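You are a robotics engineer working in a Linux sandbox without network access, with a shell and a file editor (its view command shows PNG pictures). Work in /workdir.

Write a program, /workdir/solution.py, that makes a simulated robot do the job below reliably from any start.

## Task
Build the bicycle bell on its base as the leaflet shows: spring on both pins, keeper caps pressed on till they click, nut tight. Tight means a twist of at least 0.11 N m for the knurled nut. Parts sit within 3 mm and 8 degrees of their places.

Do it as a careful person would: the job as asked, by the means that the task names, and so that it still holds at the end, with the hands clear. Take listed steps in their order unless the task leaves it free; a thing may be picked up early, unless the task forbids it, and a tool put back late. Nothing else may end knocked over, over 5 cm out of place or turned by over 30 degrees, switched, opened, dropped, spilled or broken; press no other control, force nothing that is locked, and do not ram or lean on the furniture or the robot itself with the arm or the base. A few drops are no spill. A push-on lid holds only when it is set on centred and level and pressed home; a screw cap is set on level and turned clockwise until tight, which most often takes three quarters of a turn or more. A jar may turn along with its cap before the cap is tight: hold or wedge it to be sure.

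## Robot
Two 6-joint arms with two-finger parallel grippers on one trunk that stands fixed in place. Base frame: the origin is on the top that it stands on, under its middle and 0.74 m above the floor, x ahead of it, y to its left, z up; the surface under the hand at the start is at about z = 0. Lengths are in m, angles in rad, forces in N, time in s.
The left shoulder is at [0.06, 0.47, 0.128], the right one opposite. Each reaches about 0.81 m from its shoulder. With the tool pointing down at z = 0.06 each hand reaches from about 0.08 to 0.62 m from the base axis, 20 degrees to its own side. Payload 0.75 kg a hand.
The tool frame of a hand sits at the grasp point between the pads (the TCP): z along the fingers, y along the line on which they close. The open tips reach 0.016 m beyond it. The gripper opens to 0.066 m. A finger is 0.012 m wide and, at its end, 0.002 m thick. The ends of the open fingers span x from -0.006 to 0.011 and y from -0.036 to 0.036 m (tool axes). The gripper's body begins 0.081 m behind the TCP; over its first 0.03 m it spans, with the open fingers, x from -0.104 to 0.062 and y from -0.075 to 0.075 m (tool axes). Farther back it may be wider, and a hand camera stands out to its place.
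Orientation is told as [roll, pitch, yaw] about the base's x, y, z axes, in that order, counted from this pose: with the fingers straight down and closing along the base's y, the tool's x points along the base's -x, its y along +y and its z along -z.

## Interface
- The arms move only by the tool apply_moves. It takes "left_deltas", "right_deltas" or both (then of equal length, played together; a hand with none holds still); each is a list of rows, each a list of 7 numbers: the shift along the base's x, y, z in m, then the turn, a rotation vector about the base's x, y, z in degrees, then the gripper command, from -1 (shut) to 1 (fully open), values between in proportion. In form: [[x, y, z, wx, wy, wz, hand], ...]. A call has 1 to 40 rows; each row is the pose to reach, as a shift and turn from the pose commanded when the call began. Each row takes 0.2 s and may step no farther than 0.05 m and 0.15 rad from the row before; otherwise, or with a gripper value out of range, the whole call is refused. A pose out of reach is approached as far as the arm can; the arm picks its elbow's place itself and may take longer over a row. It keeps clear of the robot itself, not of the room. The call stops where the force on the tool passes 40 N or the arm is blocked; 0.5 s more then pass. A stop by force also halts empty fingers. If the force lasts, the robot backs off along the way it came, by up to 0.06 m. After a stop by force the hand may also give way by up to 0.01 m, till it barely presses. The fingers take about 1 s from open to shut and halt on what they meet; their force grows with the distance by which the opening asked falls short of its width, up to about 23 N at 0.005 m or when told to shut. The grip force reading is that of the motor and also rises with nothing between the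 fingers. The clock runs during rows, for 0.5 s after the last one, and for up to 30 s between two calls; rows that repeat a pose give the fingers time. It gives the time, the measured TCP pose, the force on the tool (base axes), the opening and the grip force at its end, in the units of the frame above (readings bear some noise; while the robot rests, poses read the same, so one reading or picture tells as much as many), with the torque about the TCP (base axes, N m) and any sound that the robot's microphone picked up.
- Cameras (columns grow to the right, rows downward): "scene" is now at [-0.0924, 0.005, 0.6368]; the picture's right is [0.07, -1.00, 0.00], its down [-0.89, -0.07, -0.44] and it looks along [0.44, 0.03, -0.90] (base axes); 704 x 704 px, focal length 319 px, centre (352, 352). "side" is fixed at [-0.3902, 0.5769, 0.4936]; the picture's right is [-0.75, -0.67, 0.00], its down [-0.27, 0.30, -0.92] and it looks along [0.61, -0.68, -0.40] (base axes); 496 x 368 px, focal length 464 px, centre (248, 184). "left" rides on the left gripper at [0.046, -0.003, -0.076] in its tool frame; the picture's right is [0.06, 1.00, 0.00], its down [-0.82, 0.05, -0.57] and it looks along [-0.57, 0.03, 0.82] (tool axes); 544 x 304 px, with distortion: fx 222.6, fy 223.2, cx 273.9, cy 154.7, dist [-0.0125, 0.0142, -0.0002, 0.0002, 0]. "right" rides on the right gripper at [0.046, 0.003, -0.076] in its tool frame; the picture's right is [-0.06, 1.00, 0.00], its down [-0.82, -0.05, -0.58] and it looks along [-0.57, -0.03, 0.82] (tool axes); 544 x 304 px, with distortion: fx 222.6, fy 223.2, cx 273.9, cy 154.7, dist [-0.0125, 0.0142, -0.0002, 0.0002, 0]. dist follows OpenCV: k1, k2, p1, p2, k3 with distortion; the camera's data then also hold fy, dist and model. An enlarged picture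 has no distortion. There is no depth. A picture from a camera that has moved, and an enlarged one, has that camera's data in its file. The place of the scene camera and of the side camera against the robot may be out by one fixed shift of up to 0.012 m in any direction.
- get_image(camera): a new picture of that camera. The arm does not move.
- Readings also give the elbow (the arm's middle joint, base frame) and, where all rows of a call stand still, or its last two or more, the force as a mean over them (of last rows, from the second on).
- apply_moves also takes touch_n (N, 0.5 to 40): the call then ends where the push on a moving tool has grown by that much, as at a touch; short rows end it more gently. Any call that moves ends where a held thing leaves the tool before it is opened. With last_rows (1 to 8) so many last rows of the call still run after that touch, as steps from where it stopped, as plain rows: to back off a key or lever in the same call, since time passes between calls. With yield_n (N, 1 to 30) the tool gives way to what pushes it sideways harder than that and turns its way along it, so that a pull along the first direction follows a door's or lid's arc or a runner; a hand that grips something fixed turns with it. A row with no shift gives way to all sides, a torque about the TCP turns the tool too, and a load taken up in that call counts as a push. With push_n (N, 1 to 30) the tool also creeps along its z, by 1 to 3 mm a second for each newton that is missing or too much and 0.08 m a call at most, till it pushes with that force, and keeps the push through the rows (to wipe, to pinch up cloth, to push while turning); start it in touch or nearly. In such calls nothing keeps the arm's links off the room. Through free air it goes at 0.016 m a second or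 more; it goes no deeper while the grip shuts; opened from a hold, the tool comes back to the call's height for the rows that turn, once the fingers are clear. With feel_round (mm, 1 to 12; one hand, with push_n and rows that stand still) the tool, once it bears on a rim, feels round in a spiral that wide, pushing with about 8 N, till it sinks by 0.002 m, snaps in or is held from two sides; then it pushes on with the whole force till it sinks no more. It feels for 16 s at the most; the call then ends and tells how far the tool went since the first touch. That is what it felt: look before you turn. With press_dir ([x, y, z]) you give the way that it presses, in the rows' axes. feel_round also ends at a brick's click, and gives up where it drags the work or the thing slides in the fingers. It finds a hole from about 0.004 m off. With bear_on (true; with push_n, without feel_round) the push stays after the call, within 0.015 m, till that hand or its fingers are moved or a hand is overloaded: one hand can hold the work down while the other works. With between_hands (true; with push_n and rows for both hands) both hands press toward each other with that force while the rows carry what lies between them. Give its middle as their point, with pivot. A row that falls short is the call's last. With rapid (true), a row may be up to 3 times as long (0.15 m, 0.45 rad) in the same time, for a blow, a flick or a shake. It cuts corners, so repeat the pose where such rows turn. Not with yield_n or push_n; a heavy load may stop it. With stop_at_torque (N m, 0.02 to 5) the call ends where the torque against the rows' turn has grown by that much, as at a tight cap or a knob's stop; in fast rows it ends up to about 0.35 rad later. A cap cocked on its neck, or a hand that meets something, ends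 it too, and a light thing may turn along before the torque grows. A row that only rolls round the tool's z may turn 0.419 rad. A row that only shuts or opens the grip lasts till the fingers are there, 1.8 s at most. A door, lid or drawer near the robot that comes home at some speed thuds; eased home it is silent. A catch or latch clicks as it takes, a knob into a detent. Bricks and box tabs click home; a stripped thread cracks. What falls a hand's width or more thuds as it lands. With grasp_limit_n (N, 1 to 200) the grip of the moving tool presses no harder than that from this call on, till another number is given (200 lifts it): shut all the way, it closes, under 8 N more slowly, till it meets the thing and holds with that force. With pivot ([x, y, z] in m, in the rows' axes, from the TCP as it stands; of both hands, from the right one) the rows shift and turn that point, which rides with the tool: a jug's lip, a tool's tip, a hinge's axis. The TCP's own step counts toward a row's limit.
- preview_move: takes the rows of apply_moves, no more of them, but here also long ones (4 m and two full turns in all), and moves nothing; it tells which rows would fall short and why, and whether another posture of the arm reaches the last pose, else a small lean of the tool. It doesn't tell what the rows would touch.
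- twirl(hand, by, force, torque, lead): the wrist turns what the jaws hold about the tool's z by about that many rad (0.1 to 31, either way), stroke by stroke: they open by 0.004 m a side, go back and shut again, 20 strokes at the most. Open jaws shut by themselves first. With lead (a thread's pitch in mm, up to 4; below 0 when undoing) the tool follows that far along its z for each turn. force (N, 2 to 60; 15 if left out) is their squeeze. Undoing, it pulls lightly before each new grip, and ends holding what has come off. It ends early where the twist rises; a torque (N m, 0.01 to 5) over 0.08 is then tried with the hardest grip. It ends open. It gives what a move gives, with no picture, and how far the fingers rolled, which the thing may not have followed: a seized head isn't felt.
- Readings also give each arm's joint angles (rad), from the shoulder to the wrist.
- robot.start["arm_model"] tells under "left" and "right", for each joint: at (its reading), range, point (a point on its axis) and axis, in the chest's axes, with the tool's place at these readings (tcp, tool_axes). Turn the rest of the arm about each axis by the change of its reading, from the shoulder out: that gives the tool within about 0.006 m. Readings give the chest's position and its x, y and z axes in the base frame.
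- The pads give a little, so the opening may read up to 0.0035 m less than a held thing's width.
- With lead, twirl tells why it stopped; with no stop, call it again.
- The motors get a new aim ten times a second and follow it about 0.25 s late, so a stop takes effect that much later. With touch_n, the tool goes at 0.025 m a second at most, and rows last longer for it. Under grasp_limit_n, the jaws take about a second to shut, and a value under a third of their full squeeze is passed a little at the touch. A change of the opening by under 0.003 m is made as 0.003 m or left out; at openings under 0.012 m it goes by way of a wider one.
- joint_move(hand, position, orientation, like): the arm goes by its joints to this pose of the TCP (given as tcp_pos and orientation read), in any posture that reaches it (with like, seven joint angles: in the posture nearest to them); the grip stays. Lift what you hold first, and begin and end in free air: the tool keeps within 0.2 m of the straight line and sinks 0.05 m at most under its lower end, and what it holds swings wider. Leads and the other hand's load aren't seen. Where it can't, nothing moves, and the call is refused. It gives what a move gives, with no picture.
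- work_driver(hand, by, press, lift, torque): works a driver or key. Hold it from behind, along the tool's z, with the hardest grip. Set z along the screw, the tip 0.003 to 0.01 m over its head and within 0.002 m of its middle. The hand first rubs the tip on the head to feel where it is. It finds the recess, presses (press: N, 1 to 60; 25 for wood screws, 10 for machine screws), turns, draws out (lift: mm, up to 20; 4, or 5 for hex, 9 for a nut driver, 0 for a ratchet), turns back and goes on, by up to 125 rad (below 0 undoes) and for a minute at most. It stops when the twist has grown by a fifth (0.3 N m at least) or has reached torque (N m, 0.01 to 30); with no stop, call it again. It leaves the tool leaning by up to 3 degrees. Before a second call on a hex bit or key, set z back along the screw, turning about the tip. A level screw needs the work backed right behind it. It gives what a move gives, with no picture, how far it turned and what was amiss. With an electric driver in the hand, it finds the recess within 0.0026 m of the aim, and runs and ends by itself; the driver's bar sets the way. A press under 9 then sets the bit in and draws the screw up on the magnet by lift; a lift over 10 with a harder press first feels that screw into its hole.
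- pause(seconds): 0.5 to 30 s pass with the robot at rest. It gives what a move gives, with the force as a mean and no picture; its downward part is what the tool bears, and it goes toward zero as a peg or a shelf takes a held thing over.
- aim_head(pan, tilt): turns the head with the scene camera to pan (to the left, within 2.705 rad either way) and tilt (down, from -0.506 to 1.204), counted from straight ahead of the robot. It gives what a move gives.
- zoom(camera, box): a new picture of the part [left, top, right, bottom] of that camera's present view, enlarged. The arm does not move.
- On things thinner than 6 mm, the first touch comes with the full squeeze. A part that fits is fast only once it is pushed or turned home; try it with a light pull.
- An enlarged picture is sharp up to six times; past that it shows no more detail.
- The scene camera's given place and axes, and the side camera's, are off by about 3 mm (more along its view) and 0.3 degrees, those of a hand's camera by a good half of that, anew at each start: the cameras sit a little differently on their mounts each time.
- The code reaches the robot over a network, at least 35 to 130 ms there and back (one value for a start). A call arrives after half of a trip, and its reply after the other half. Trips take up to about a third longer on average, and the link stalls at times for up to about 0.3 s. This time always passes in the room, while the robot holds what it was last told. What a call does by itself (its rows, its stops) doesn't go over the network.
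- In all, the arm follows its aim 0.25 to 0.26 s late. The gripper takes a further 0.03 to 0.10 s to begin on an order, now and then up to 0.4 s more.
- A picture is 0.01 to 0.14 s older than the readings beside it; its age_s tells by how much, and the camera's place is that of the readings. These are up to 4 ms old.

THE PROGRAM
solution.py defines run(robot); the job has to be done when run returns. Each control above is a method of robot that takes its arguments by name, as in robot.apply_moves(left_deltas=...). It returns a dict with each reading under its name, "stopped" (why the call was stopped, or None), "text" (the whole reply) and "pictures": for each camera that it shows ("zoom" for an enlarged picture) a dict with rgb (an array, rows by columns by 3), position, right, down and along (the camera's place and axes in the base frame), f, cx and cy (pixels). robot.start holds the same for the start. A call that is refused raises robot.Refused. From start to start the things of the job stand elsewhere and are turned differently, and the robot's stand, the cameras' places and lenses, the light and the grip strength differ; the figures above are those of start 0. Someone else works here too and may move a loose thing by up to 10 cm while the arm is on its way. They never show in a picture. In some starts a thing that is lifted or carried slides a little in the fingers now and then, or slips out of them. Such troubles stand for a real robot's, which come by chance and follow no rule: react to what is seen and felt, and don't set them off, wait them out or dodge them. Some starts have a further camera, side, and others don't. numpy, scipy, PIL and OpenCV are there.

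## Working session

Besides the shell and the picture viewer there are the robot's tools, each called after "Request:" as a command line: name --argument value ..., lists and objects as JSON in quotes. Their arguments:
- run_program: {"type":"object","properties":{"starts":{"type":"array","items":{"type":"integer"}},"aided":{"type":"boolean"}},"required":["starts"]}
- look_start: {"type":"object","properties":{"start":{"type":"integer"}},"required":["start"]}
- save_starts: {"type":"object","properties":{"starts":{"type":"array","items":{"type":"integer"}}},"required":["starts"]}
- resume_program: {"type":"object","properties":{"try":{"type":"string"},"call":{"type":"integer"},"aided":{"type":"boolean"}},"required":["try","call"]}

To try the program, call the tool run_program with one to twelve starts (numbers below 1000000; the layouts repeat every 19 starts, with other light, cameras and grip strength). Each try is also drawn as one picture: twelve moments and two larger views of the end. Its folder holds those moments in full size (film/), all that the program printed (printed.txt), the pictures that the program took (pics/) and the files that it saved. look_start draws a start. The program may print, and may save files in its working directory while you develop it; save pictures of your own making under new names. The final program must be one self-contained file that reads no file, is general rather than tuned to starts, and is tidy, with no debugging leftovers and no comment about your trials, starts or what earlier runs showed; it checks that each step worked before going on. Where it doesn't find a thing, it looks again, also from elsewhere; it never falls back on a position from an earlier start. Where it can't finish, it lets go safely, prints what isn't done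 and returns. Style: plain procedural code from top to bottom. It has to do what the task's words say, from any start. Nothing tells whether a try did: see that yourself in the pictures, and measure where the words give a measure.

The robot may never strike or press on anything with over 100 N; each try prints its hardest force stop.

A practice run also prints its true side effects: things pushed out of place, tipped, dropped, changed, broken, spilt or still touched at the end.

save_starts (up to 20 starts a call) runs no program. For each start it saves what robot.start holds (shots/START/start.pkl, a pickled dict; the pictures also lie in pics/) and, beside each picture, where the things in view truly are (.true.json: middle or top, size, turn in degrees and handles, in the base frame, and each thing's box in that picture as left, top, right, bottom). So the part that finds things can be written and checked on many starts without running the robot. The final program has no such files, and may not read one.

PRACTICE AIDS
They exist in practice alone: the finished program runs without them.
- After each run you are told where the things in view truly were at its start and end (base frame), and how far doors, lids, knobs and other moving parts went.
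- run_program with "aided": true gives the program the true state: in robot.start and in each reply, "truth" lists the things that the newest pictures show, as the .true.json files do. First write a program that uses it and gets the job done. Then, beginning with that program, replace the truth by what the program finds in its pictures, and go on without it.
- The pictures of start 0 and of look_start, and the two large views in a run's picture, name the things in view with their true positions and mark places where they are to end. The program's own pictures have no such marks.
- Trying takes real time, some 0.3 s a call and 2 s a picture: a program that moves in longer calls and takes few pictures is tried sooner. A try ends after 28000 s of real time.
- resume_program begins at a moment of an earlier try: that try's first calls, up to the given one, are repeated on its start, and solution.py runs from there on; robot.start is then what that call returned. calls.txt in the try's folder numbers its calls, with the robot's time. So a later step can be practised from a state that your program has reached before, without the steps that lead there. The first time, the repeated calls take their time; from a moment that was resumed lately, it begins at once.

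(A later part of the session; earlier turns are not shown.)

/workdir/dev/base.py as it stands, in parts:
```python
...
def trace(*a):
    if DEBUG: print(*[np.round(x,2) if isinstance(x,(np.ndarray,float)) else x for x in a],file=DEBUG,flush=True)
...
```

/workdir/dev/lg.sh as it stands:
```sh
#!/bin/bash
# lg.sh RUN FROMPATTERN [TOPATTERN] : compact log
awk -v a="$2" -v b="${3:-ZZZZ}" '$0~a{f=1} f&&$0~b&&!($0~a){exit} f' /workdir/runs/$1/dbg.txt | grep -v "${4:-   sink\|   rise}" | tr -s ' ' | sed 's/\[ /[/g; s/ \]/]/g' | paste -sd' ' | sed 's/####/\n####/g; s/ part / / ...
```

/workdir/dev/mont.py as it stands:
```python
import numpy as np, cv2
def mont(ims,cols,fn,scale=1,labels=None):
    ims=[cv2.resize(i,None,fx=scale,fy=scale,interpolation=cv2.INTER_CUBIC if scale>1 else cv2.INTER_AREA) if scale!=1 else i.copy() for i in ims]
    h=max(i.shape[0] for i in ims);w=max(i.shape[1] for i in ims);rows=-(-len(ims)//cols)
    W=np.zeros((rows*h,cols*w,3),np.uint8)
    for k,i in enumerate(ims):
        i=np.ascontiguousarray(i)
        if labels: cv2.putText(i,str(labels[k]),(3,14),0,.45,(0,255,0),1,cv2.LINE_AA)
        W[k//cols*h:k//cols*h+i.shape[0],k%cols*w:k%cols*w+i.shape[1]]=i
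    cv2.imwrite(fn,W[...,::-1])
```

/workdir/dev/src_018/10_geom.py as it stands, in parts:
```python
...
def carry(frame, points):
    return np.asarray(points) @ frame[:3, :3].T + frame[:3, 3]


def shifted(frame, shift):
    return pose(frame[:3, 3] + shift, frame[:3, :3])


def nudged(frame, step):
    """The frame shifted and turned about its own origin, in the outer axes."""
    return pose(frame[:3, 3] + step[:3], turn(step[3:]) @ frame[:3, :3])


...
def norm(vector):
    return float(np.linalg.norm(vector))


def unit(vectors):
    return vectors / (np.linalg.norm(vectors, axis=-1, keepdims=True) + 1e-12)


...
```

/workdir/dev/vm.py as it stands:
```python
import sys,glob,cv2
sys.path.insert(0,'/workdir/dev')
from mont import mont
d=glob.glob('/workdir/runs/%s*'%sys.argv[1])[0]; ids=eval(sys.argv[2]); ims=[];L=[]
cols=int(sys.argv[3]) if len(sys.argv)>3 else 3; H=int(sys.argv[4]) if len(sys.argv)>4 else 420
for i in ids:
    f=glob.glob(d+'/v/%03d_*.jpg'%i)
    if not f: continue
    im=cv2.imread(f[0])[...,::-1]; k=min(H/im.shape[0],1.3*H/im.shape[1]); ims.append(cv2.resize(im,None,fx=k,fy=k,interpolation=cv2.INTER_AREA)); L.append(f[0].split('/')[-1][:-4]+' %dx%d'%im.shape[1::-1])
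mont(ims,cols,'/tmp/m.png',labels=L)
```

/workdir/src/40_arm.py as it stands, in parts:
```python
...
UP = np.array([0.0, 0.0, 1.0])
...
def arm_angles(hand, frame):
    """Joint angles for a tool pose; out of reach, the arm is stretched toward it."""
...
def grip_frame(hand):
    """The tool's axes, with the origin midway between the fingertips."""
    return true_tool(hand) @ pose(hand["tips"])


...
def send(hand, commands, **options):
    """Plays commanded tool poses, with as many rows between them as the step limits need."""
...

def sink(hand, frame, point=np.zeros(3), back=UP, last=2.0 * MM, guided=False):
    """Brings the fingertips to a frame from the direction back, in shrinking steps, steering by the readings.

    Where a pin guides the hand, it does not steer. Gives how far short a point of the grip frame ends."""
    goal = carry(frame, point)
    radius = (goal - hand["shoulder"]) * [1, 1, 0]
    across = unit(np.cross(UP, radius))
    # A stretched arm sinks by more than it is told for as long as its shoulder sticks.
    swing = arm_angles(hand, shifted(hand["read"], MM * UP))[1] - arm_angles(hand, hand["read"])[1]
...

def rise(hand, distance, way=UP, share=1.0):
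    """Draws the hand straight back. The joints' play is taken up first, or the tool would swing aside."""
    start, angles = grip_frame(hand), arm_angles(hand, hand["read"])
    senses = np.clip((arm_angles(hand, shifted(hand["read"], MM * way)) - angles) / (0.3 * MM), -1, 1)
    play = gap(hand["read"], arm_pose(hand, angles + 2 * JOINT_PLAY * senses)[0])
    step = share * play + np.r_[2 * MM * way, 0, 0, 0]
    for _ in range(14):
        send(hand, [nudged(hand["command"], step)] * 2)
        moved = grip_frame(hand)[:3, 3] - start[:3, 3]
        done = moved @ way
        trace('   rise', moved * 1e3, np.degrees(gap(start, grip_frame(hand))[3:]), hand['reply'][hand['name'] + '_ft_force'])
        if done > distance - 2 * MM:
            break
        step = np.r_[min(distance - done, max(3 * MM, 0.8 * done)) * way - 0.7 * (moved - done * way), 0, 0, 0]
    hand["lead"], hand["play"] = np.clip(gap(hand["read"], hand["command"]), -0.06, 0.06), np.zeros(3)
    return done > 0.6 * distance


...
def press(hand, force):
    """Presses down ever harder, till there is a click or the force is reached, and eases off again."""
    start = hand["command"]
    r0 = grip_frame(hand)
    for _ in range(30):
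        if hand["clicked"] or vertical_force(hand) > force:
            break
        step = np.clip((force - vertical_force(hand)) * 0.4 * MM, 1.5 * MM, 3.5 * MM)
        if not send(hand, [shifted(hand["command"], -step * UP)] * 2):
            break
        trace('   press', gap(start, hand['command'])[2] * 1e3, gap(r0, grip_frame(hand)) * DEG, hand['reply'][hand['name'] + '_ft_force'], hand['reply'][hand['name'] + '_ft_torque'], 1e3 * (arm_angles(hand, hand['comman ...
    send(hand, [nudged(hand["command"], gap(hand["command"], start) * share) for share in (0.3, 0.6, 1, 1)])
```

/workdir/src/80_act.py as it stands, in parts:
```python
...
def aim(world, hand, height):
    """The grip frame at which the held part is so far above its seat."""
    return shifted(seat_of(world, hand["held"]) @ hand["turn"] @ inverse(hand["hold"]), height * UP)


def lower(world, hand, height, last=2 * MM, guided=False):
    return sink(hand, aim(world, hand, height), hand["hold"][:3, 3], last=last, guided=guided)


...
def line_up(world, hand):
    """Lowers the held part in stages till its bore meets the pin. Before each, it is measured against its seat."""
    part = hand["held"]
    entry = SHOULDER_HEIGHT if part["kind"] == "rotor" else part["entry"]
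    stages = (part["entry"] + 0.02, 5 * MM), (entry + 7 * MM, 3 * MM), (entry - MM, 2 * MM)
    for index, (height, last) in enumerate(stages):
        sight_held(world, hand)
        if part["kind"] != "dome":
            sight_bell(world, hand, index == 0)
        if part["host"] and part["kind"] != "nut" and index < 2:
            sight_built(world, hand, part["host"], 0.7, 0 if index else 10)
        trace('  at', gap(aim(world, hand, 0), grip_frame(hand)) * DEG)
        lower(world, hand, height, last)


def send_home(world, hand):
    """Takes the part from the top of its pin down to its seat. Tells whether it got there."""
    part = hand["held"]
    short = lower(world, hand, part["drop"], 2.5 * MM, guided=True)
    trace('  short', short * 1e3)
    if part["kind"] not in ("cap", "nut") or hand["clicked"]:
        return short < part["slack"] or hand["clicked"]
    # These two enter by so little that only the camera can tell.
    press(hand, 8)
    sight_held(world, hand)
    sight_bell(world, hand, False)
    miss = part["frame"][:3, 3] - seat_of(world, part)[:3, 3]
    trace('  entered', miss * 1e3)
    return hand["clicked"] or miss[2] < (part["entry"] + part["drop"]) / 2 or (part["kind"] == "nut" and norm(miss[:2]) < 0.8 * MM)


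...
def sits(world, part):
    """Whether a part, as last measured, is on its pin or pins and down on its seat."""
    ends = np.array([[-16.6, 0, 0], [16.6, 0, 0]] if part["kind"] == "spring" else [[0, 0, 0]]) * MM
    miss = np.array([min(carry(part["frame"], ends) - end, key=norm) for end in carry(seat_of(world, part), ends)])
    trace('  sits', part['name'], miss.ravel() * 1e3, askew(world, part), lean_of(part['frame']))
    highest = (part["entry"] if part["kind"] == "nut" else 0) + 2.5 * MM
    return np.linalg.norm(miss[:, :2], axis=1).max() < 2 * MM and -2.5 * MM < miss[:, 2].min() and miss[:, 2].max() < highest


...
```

View /workdir/runs/021_start3/film.png

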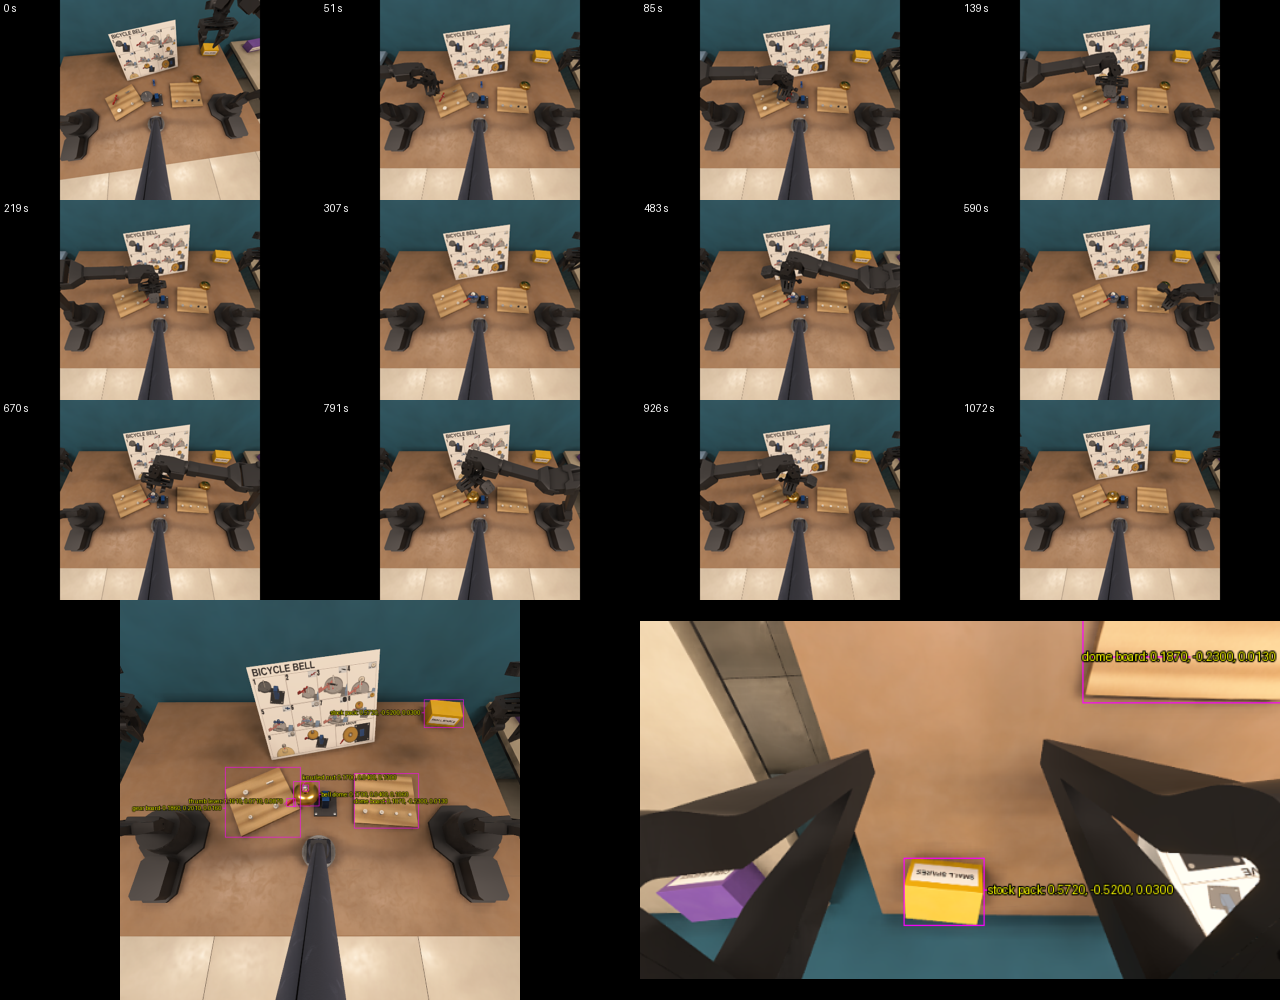

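```bash
cd /workdir
dev/lg.sh 021_start3 "checkpoint 801" "straddle" "   sink\|   rise\|  press\|TRUTH" | cut -c1-3800
```

```text
#### checkpoint 801 nut t=602 travel right 0.04 0.1 3.0 [39.26 23.12] v69 v70 identify nut right [74.85 -38.32 5.93] 0.14 0.87 == relay nut 1.26 right 12.0 travel right 0 0.02 3.0 [37.09 16.37] v71 nut 0.78 [-0.26 0.56 -0.69 -1.83 -1.28 0.13] v72 nut 0.51 [-0.19 1.13 1.2 0.29 0.59 -1.59] v73 nut 0.46 [-0.25 -0. -0.41 0.19 1.19 -1.32] shut 14.5 v74 nut 0.51 [-0.17 -0.16 -0.33 0.95 -0.29 -0.04] v75 nut 0.49 [-0.51 -0.26 0.19 -1. 0.91 -2.3] put down [320. 0. 0.] 0.0 travel right 0.1 0.17 1.45 [8.85 26.51] short 13.11 open True [0.69 -1.17 -1.13] 
#### checkpoint 859 nut t=658 travel right 0.04 0.04 3.0 [21.9 36.55] v76 v77 identify nut right [325.53 6.53 9.46] 2.76 0.73 == plan nut 0.05 left 0.0 travel right 0 0.02 3.0 [41.35 119.56] travel left 0.04 0.04 2.31 [108.65 45.05] v78 nut 0.68 [3.55 -5.42 0.82 -0.8 -0.26 -0.23] v79 nut 0.46 [0.51 0.53 -0.5 0.83 -0.23 0.17] v80 nut 0.44 [0.1 -0.03 -0.19 0.46 0.1 0.24] shut 14.8 v81 nut 0.48 [-1.3 0.37 -0.26 -0.96 1.04 -0.69] v82 nut 0.5 [0.1 -0.02 -0.01 -0.26 0.01 -0.38] travel left 0.04 0.1 3.0 [37.91 33.22] v83 nut 0.49 [-0.34 -0.36 -0.56 0.07 -0.52 -1.42] v84 fixed 0.64 [-0.97 -1.55 -0.73 -0.03 -0.07 -0.] [10.04 3.19 -3.7] [5.1 1.18 -6.87] v85 fixed 0.46 [0.3 0.18 0. 0.01 0.01 -0.] [11.12 4.69 -2.97] [5.04 1.22 -6.87] at [0.37 -0.53 42.99 1.8 -0.04 -0.84] v86 nut 0.5 [0.13 0.27 0.22 0.18 0.1 -0.58] v87 fixed 0.65 [-0.52 -0.36 0.15 -0.02 -0.01 -0.] [10.8 4.53 -2.97] [5.05 1.21 -6.87] v88 fixed 0.6 [0.04 0.01 0.07 0. -0. 0.] [11.33 4.86 -3.13] [5.05 1.23 -6.87] at [0.69 0.96 27.54 0.29 0.32 -0.86] v89 nut 0.51 [-0.05 -0.17 -0.22 -0.83 -0.29 -0.73] v90 fixed 0.73 [-0.06 0.11 -0.5 -0.01 -0.01 0.] [11.3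 4.85 -3.2] [5.04 1.23 -6.87] v91 fixed 0.78 [-0.01 -0.01 0.1 0. -0. -0.] [11.37 4.74 -2.7] [5.03 1.24 -6.87] at [-0.16 0.5 15.16 -1.07 -0.16 -0.83] short 0.12 v92 nut 0.18 [-1.08 -1.48 -0.69 -0.28 1.57 -0.69] v93 nut 0.56 [-0.52 -3.06 2.95 16.36 -3.34 2.42] v94 fixed 0.72 [0.18 -0.14 0.01 -0. -0. 0.] [11.38 4.74 -2.8] [5.03 1.24 -6.87] v95 fixed 0.59 [-0. 0. -0.04 0. 0. -0.] [11.2 4.88 -2.81] [5.03 1.24 -6.87] entered [-0.14 -4.2 6.66] seated False [-0.31 -3.07 7.92 15.93 -3.69 2.85] v96 nut 0.52 [-0.07 -0.3 -0.55 -0.57 -0.09 1.07] v97 fixed 0.7 [-0.03 -0.05 0.42 -0.02 -0.03 -0.] [11.21 4.88 -2.76] [5.03 1.23 -6.87] v98 fixed 0.4 [-0. 0.05 0.03 -0. -0. 0.] [11.28 4.89 -3.19] [5. 1.26 -6.87] at [-0.66 -3.73 37.15 16.11 -3.48 3.66] v99 nut 0.58 [0.14 0.07 0.13 -0.49 -0.14 -1.49] v100 fixed 0.67 [0.86 -0.29 2.53 -0.02 0.01 0.] [11.29 4.83 -3.21] [5. 1.27 -6.87] v101 fixed 0.39 [0.4 0.12 -0.01 -0.01 0.02 0.] [10.41 5.1 -5.75] [5.01 1.29 -6.87] at [-0.7 -0.8 25.68 5.02 -0.25 -0.83] v102 nut 0.59 [-0.19 -0.09 -0.4 -0.06 0.02 -0.12] v103 fixed 0.64 [0.51 -0.47 -0.08 -0. 0.03 0.] [9.99 4.97 -5.74] [5.03 1.29 -6.87] v104 fixed 0.5 [0.03 0.08 0.02 0.01 0. 0.] [9.44 5.44 -5.66] [5.06 1.28 -6.87] at [-1.08 0.58 14.08 0.98 0.47 -0.79] short 0.66 v105 nut 0.58 [-0.12 -0.55 0.36 -0.79 0.82 -1.03] v106 fixed 0.71 [0.52 -0.16 0.11 0. 0.01 -0.] [9.41 5.37 -5.68] [5.06 1.28 -6.87] v107 fixed 0.8 [0.09 0.05 0.03 0. -0. 0.] [8.88 5.54 -5.79] [5.07 1.27 -6.87] entered [1.81 0.61 5.75] seated True [1.22 0.62 5.5 -1.17 0.93 -1.06] open True [-2.12 -0.39 0.7] v108 fixed 0.52 [-1.14 0.43 1.06 -0.01 0.02 -0.] [8.79 5.49 -5.81] [5.07 1.27 -6.87] v109 fixed 0.71 [-0.05 -0.01 -0.07 0. 0.01 0.] [9.9 5.04 -6.87] [5.09 1.28 -6.87] v110 nut 0.55 [1.1 0.29 2.56 -0.74 0.94 -0.19] sits nut [1.1 0.29 4.96]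 0 1.2 travel left 0.04 0.04 3.0 [19.88 21.8] v111 fixed 0.5 [3.37 0.17 -3.48 0. -0.04 -0.] [9.92 5.05 -6.79] [5.1 1.28 -6.87] v112 fixed 0.66 [0.06 0. -0.14 -0. -0. 0.] [6.63 4.89 -3.31] [5.06 1.28 -6.87]
```

```bash
cd /workdir; python dev/vm.py 021_start3 "[89,91,93,95,102,104,105,107,109,110]" 4 300; grep -n "   sink" runs/021_start3/dbg.txt | awk -F: '$1>540 && $1<552' | tr -s ' '; grep -B8 "sits nut \[ *1.79" runs/021_start3/dbg.txt | cut -c1-150
```

```text
541: sink 3.2 [ 1.19 0.13 -9.29] [0.95 0.19 0.02]
542: sink 3.3 [ 1.76 -0.26 -10.19] [0.79 0.27 0.12]
543: sink 3.6 [ 1.54 -0.3 -10.39] [0.79 0.27 0.12]
544: sink 3.6 [-0.06 -0.14 -6.64] [ 0.04 0.19 -0.4 ]
545: sink 2.3 [-0.79 -0.16 -5.84] [ 0.04 0.19 -0.4 ]
546: sink 2.0 [-2.06 -0.25 -5.42] [ 0.4 0.22 -0.43]
547: sink 2.0 [-1.47 -0.1 -3.12] [ 0.29 0.25 -0.43]
548: sink 2.0 [-1.04 -0.01 -0.32] [ 0.3 0.25 -0.49]
549: sink 1.5 [-1.28 -0.15 -0.12] [ 0.29 0.25 -0.49]
   rise [ 0.62 -0.32 23.01] [-0.67 -0.08 -0.26] [0.4, 0.5, -5.2]
   rise [ 0.62 -0.92 35.11] [-0.67 -0.08 -0.26] [-0.9, -0.2, -4.5]
  [v133 fixed]
  fixed 0.61 [-2.24  2.28  0.44 -0.03  0.01  0.  ] [ 6.64  5.09 -3.42] [ 4.92  1.26 -6.87]
  [v134 fixed]
  fixed 0.76 [-0.02  0.07 -0.1  -0.01  0.   -0.  ] [ 8.86  2.75 -3.86] [ 4.94  1.29 -6.87]
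  [v135 nut]
  part nut 0.55 [ 1.79 -0.75 -2.33 -1.23 -1.02  1.18]
  sits nut [ 1.79 -0.75  0.07] 0 1.59
```

View /tmp/m.png

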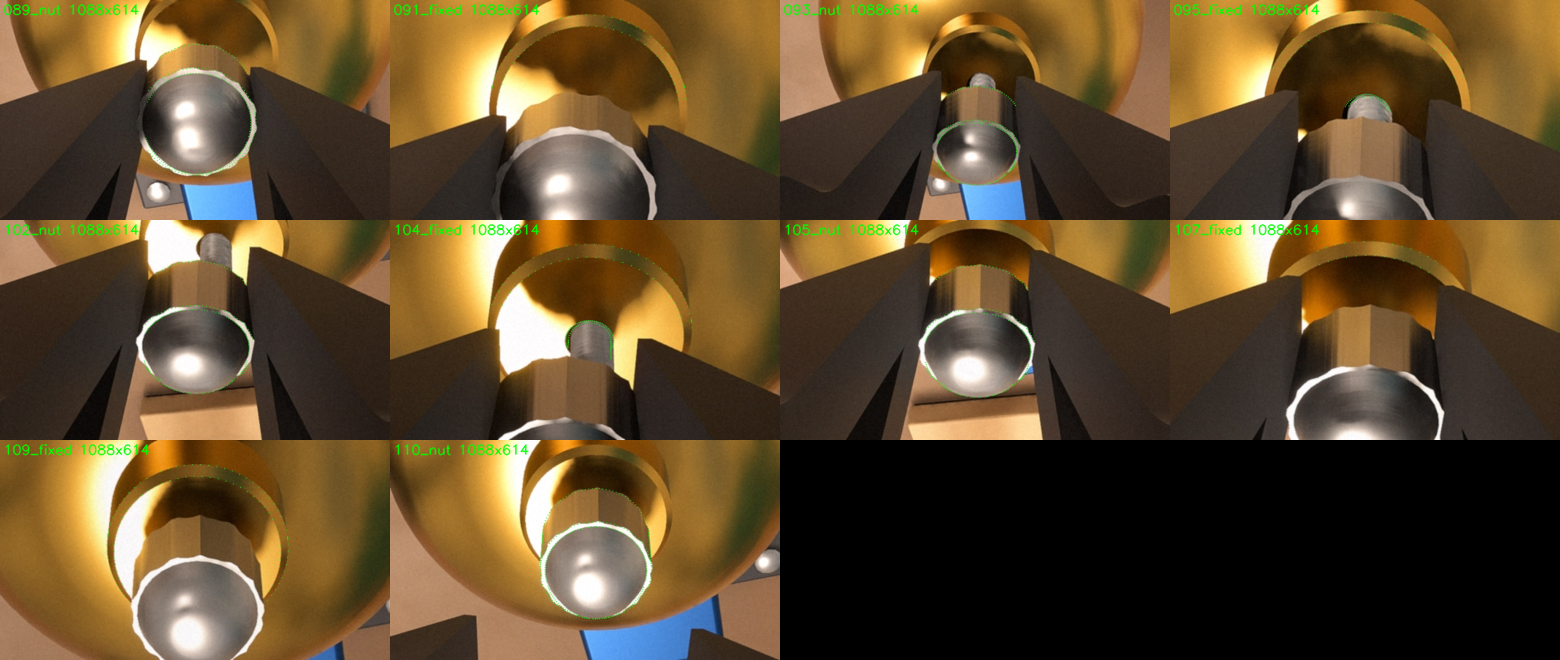

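```bash
cd /workdir; cat > dev/ed.py <<'E'
def sub(f,a,b,n=1):
    s=open('/workdir/src/'+f).read(); assert s.count(a)>=1,(f,a); open('/workdir/src/'+f,'w').write(s.replace(a,b) if n==0 else s.replace(a,b,n))
def between(f,a,b,new):
    s=open('/workdir/src/'+f).read(); i=s.index(a); j=s.index(b,i) if b else len(s); open('/workdir/src/'+f,'w').write(s[:i]+new+s[j:])
E
python - <<'E'
exec(open('/workdir/dev/ed.py').read())
between('40_arm.py','def sink','def rise','''def sink(hand, frame, point=np.zeros(3), back=UP, last=2.0 * MM, guided=False, waits=0):
    """Brings the fingertips to a frame from the direction back, in shrinking steps, steering by the readings.

    Near the end it waits up to so many steps to get in line; where a pin guides the hand, it does not steer.
    Gives how far short a point of the grip frame ends."""
    goal = carry(frame, point)
    radius = (goal - hand["shoulder"]) * [1, 1, 0]
    across = unit(np.cross(UP, radius))
    # A stretched arm sinks by more than it is told for as long as its shoulder sticks.
    swing = arm_angles(hand, shifted(hand["read"], MM * UP))[1] - arm_angles(hand, hand["read"])[1]
    excess = float(np.clip(1 + norm(radius) * swing / MM, 1, 3))
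    level, step, behind, aside = None, 0.0, 0.0, 0.0
    for _ in range(30):
        here = grip_frame(hand)
        miss, askew = goal - carry(here, point), gap(here, frame)[3:]
        height = -miss @ back
        miss = miss + height * back
        stuck = level is not None and step > 0 and level - height < 0.25 * step
        behind = 0.0 if level is None else max(0.0, behind + 0.8 * step - (level - height))
        if height < 0.4 * last:
            break
        if behind > (7 * MM if guided else 0.018) and stuck:
            send(hand, [shifted(hand["command"], behind * back)])
            return height
        step = (height if height < 1.4 * last else max(last, min(0.35 * height, 6 * MM if guided else 1))) / excess
        if waits and height < 4.5 * MM and norm(miss) > 0.7 * MM:
            step, waits, stuck = 0.0, waits - 1, False
        if 0.5 * MM < abs(aside) < 2 * MM and not guided:
            left_over = miss @ across / aside
            hand["waist_play"] *= 0.85 if left_over < -0.6 else 1.08 if left_over > 0.8 and hand["waist_play"] < 0.003 else 1
        aside = miss @ across
        gain = 0.0 if guided else 1.0 if level is None and height > 0.016 else 0.7 if height > 8 * MM else 0.5
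        askew = askew * gain * (height > 8 * MM and norm(askew) > 0.006)
        play = across * hand["waist_play"] * norm(radius) * np.clip(aside / (0.8 * MM), -1, 1) * (not guided)
        # While the elbow sticks, steering along the arm would only pile up.
        steer = gain * (0.3 * miss + 0.7 * aside * across if stuck else miss)
        shift = steer - step * back + play - hand["play"] - np.cross(askew, here[:3, :3] @ (hand["tips"] + point))
        hand["play"], level = play, height
        if not send(hand, [nudged(hand["command"], np.r_[shift, askew])] * (2 if norm(shift) > 4 * MM else 1)):
            break
        hand["lead"] = np.clip(gap(hand["read"], shifted(hand["command"], -play)), -0.06, 0.06)
        trace('   sink %.1f' % (step * 1e3), np.array([unit(radius), across, UP]) @ (goal - carry(grip_frame(hand), point)) * 1e3, np.degrees(gap(grip_frame(hand), frame)[3:]))
    return (carry(grip_frame(hand), point) - goal) @ back


''')
sub('40_arm.py',"    r0 = grip_frame(hand)\n","")
between('40_arm.py',"        trace('   press'","    send(hand, [nudged(hand[\"command\"], gap(hand[\"command\"], start)","        trace('   press', gap(start, hand['command'])[2] * 1e3, hand['read'][:3, 3] * 1e3, hand['reply'][hand['name'] + '_ft_force'])\n")
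sub('80_act.py','''def lower(world, hand, height, last=2 * MM, guided=False):
    return sink(hand, aim(world, hand, height), hand["hold"][:3, 3], last=last, guided=guided)''','''def lower(world, hand, height, **options):
    return sink(hand, aim(world, hand, height), hand["hold"][:3, 3], **options)''')
sub('80_act.py','(entry + 7 * MM, 3 * MM), (entry - MM, 2 * MM)','(entry + 9 * MM, 3 * MM), (entry - MM, 2 * MM)')
sub('80_act.py','lower(world, hand, height, last)','lower(world, hand, height, last=last, waits=5 * (index == 2))')
sub('80_act.py','part["drop"], 2.5 * MM, guided=True)','part["drop"], last=2.5 * MM, guided=True)')
sub('80_act.py','    press(hand, 8)\n','')
sub('80_act.py','''    highest = (part["entry"] if part["kind"] == "nut" else 0) + 2.5 * MM
    return np.linalg.norm(miss[:, :2], axis=1).max() < 2 * MM and''','''    farthest, highest = (3.5 * MM, part["entry"] + MM) if part["kind"] == "nut" else (2.2 * MM, 2.5 * MM)
    return np.linalg.norm(miss[:, :2], axis=1).max() < farthest and''')
E
cat dev/plan.py; ls dev/w*.pkl | wc -l; cat dev/surv.py | head -30
```

```text
exec(open('/workdir/dev/base.py').read())
from fake import Fake
def offline(n):
    r=Fake(n); H={k:new_hand(r,k) for k in('left','right')}; D=pickle.load(open(f'/workdir/dev/w{n}.pkl','rb')); st=pickle.load(open(f'/workdir/shots/{n}/start.pkl','rb'))
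    w=dict(robot=r,hands=H,lenses={k:lens_of(st['pictures'][k],new_hand(type('R',(),dict(start=st)),k)['read']) for k in H},fixed=[(robot_shape(H.values()),np.eye(4))],parts=parts_in_order(),stand=stand_shape(),bell=D['S'])
    w['fixed']+=[(w['stand'],D['S']),(gear_board_shape(),D['B'][0]),(dome_board_shape(),D['B'][1])]+([(leaflet_shape(),D['L'])] if D['L'] is not None else [])
    T={t['name'].split()[-1]:t for t in r.truth}
    for p,F in zip(w['parts'],D['P']):
        t=T.get(p['kind'])
        if F is None or (p['kind']=='nut' and t['tilt']==0): F=pose([*(t['centre'][:2]+D['B'][0][:2,3]-[u for u in r.truth if u['name']=='gear board'][0]['centre'][:2]),t['foot_top_z'][0]])@spun(z=t['yaw'])
        if not p['rest']: F[2,3]+=t['foot_top_z'][0]-carry(F,p['corners'])[:,2].min()
        p['frame']=F
    return w
if __name__=='__main__':
  for n in eval(sys.argv[1]):
    w=offline(n); t0=time.time(); s='%d:'%n
    for p in w['parts']:
        for k in range(4 if len(sys.argv)<3 or p['kind'] in sys.argv[2] else 0):
            c,pl=plan_direct(w,p)
            def desc(pl): 
                G=pl['grip']; return '%s%s%.0f%s'%(p['kind'][:2],pl['hand']['name'][0].upper(),np.degrees(math.atan2(G[2,0],-G[2,2])),('r%.0f'%np.degrees(math.asin(G[2,1])) if abs(G[2,1])>.01 else '')+('s' if pl['back'][2]<.999 else ''))
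            if pl: s+=' %s(%.1f)'%(desc(pl),c); break
            c,pl=plan_relay(w,p)
            if not pl: s+=' %s-FAIL'%p['kind']; break
            s+=' [%s(%.1f)>%s]'%(desc(pl),c,np.round(pl['place'][:3,3]*100).astype(int)); F=pl['place']
            z=F[:3,2]; z2=UP if z[2]>.7 else unit(z*[1,1,0]); F=pose(F[:3,3],turn(unit(np.cross(z,z2))*math.acos(min(1,z@z2)))@F[:3,:3]); F[2,3]+=carry(pl['place'],p['corners'])[:,2].min()-carry(F,p['corners'])[:,2].min(); p['frame']=F
        p['frame']=seat_of(w,p)
    print(s,'%.0fs'%(time.time()-t0),flush=True)
19
exec(open('/workdir/dev/base.py').read())
from fake import Fake
DEBUG=open('/tmp/dbg%s.txt'%sys.argv[1],'w'); OUT={}
for n in eval(sys.argv[2]):
    t0=time.time(); trace('=====',n); r=Fake(n); H={k:new_hand(r,k) for k in('left','right')}
    w=dict(robot=r,hands=H,lenses=dict(scene=lens_of(r.scene)),shift=np.zeros(3),fixed=[(robot_shape(H.values()),np.eye(4))],parts=parts_in_order(),stand=stand_shape(),leaflet=leaflet_shape())
    v=whole_table(w); learn_table(w,v); L=find_leaflet(w,v)
    if L is not None: w['fixed'].append((w['leaflet'],L))
    S=find_stand(w,v); s='%d '%n
    if S is None: print(n,'no stand'); continue
    w['shift'][2]=DISH_HEIGHT-S[2,3]; S[2,3]=DISH_HEIGHT; w['fixed'].append((w['stand'],S)); w['bell']=S; v=whole_table(w)
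    T={t['name']:t for t in r.truth}
    if 0: s+='L%.0f '%(norm(carry(L,[.0965,0,0])[:2]-T['leaflet']['centre'][:2])*1e3)
    Bs=[]
    for sh,nm in((gear_board_shape(),'gear board'),(dome_board_shape(),'dome board')):
        B=find_board(w,v,sh); Bs.append(B)
        if B is None: s+='NOBOARD '; continue
        w['fixed'].append((sh,B))
    for p in w['parts']:
        if p['rest'] and Bs[p['rest'][0]] is not None: p['frame']=Bs[p['rest'][0]]@pose(np.array(p['rest'][1:])*MM)
    V=table_views(w)
    for p in w['parts']:
        if p['frame'] is None:
            F,k=max((seek_in(w,p,u) for u in V),key=lambda i:i[1]); t=[T[k] for k in T if p['name'].split()[-1] in k and 'board' not in k][0]
            if F is None: s+='| %s none '%p['name']; continue
            p['frame']=F if k>.25 else None; s+='| %s %.2f %s %.0f/%d '%(p['name'],k,np.round((carry(F,p['middle'])-t['centre'])*1e3),lean_of(F),t['tilt'])
    print(s,'%.0fs %dp'%(time.time()-t0,r.pics),flush=True); pickle.dump(dict(S=S,L=L,B=Bs,P=[p['frame'] for p in w['parts']]),open(f'/workdir/dev/w{n}.pkl','wb'))
```

```bash
cd /workdir; ls; wc -l src/*.py dev/*.py
```

```text
dev
pics
runs
shots
solution.py
src
start0
    20 src/00_head.py
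   229 src/10_geom.py
   246 src/20_shapes.py
   170 src/30_fit.py
   230 src/40_arm.py
   114 src/50_clear.py
   254 src/60_see.py
   228 src/70_plan.py
   409 src/80_act.py
   208 src/90_run.py
    63 dev/base.py
     4 dev/ed.py
    25 dev/fake.py
    14 dev/jlog.py
    57 dev/mo.py
    10 dev/mont.py
    28 dev/plan.py
   109 dev/pm.py
     9 dev/rec.py
    21 dev/sk.py
    27 dev/surv.py
    11 dev/tri.py
    10 dev/vm.py
    78 dev/x1.py
  2574 total
```

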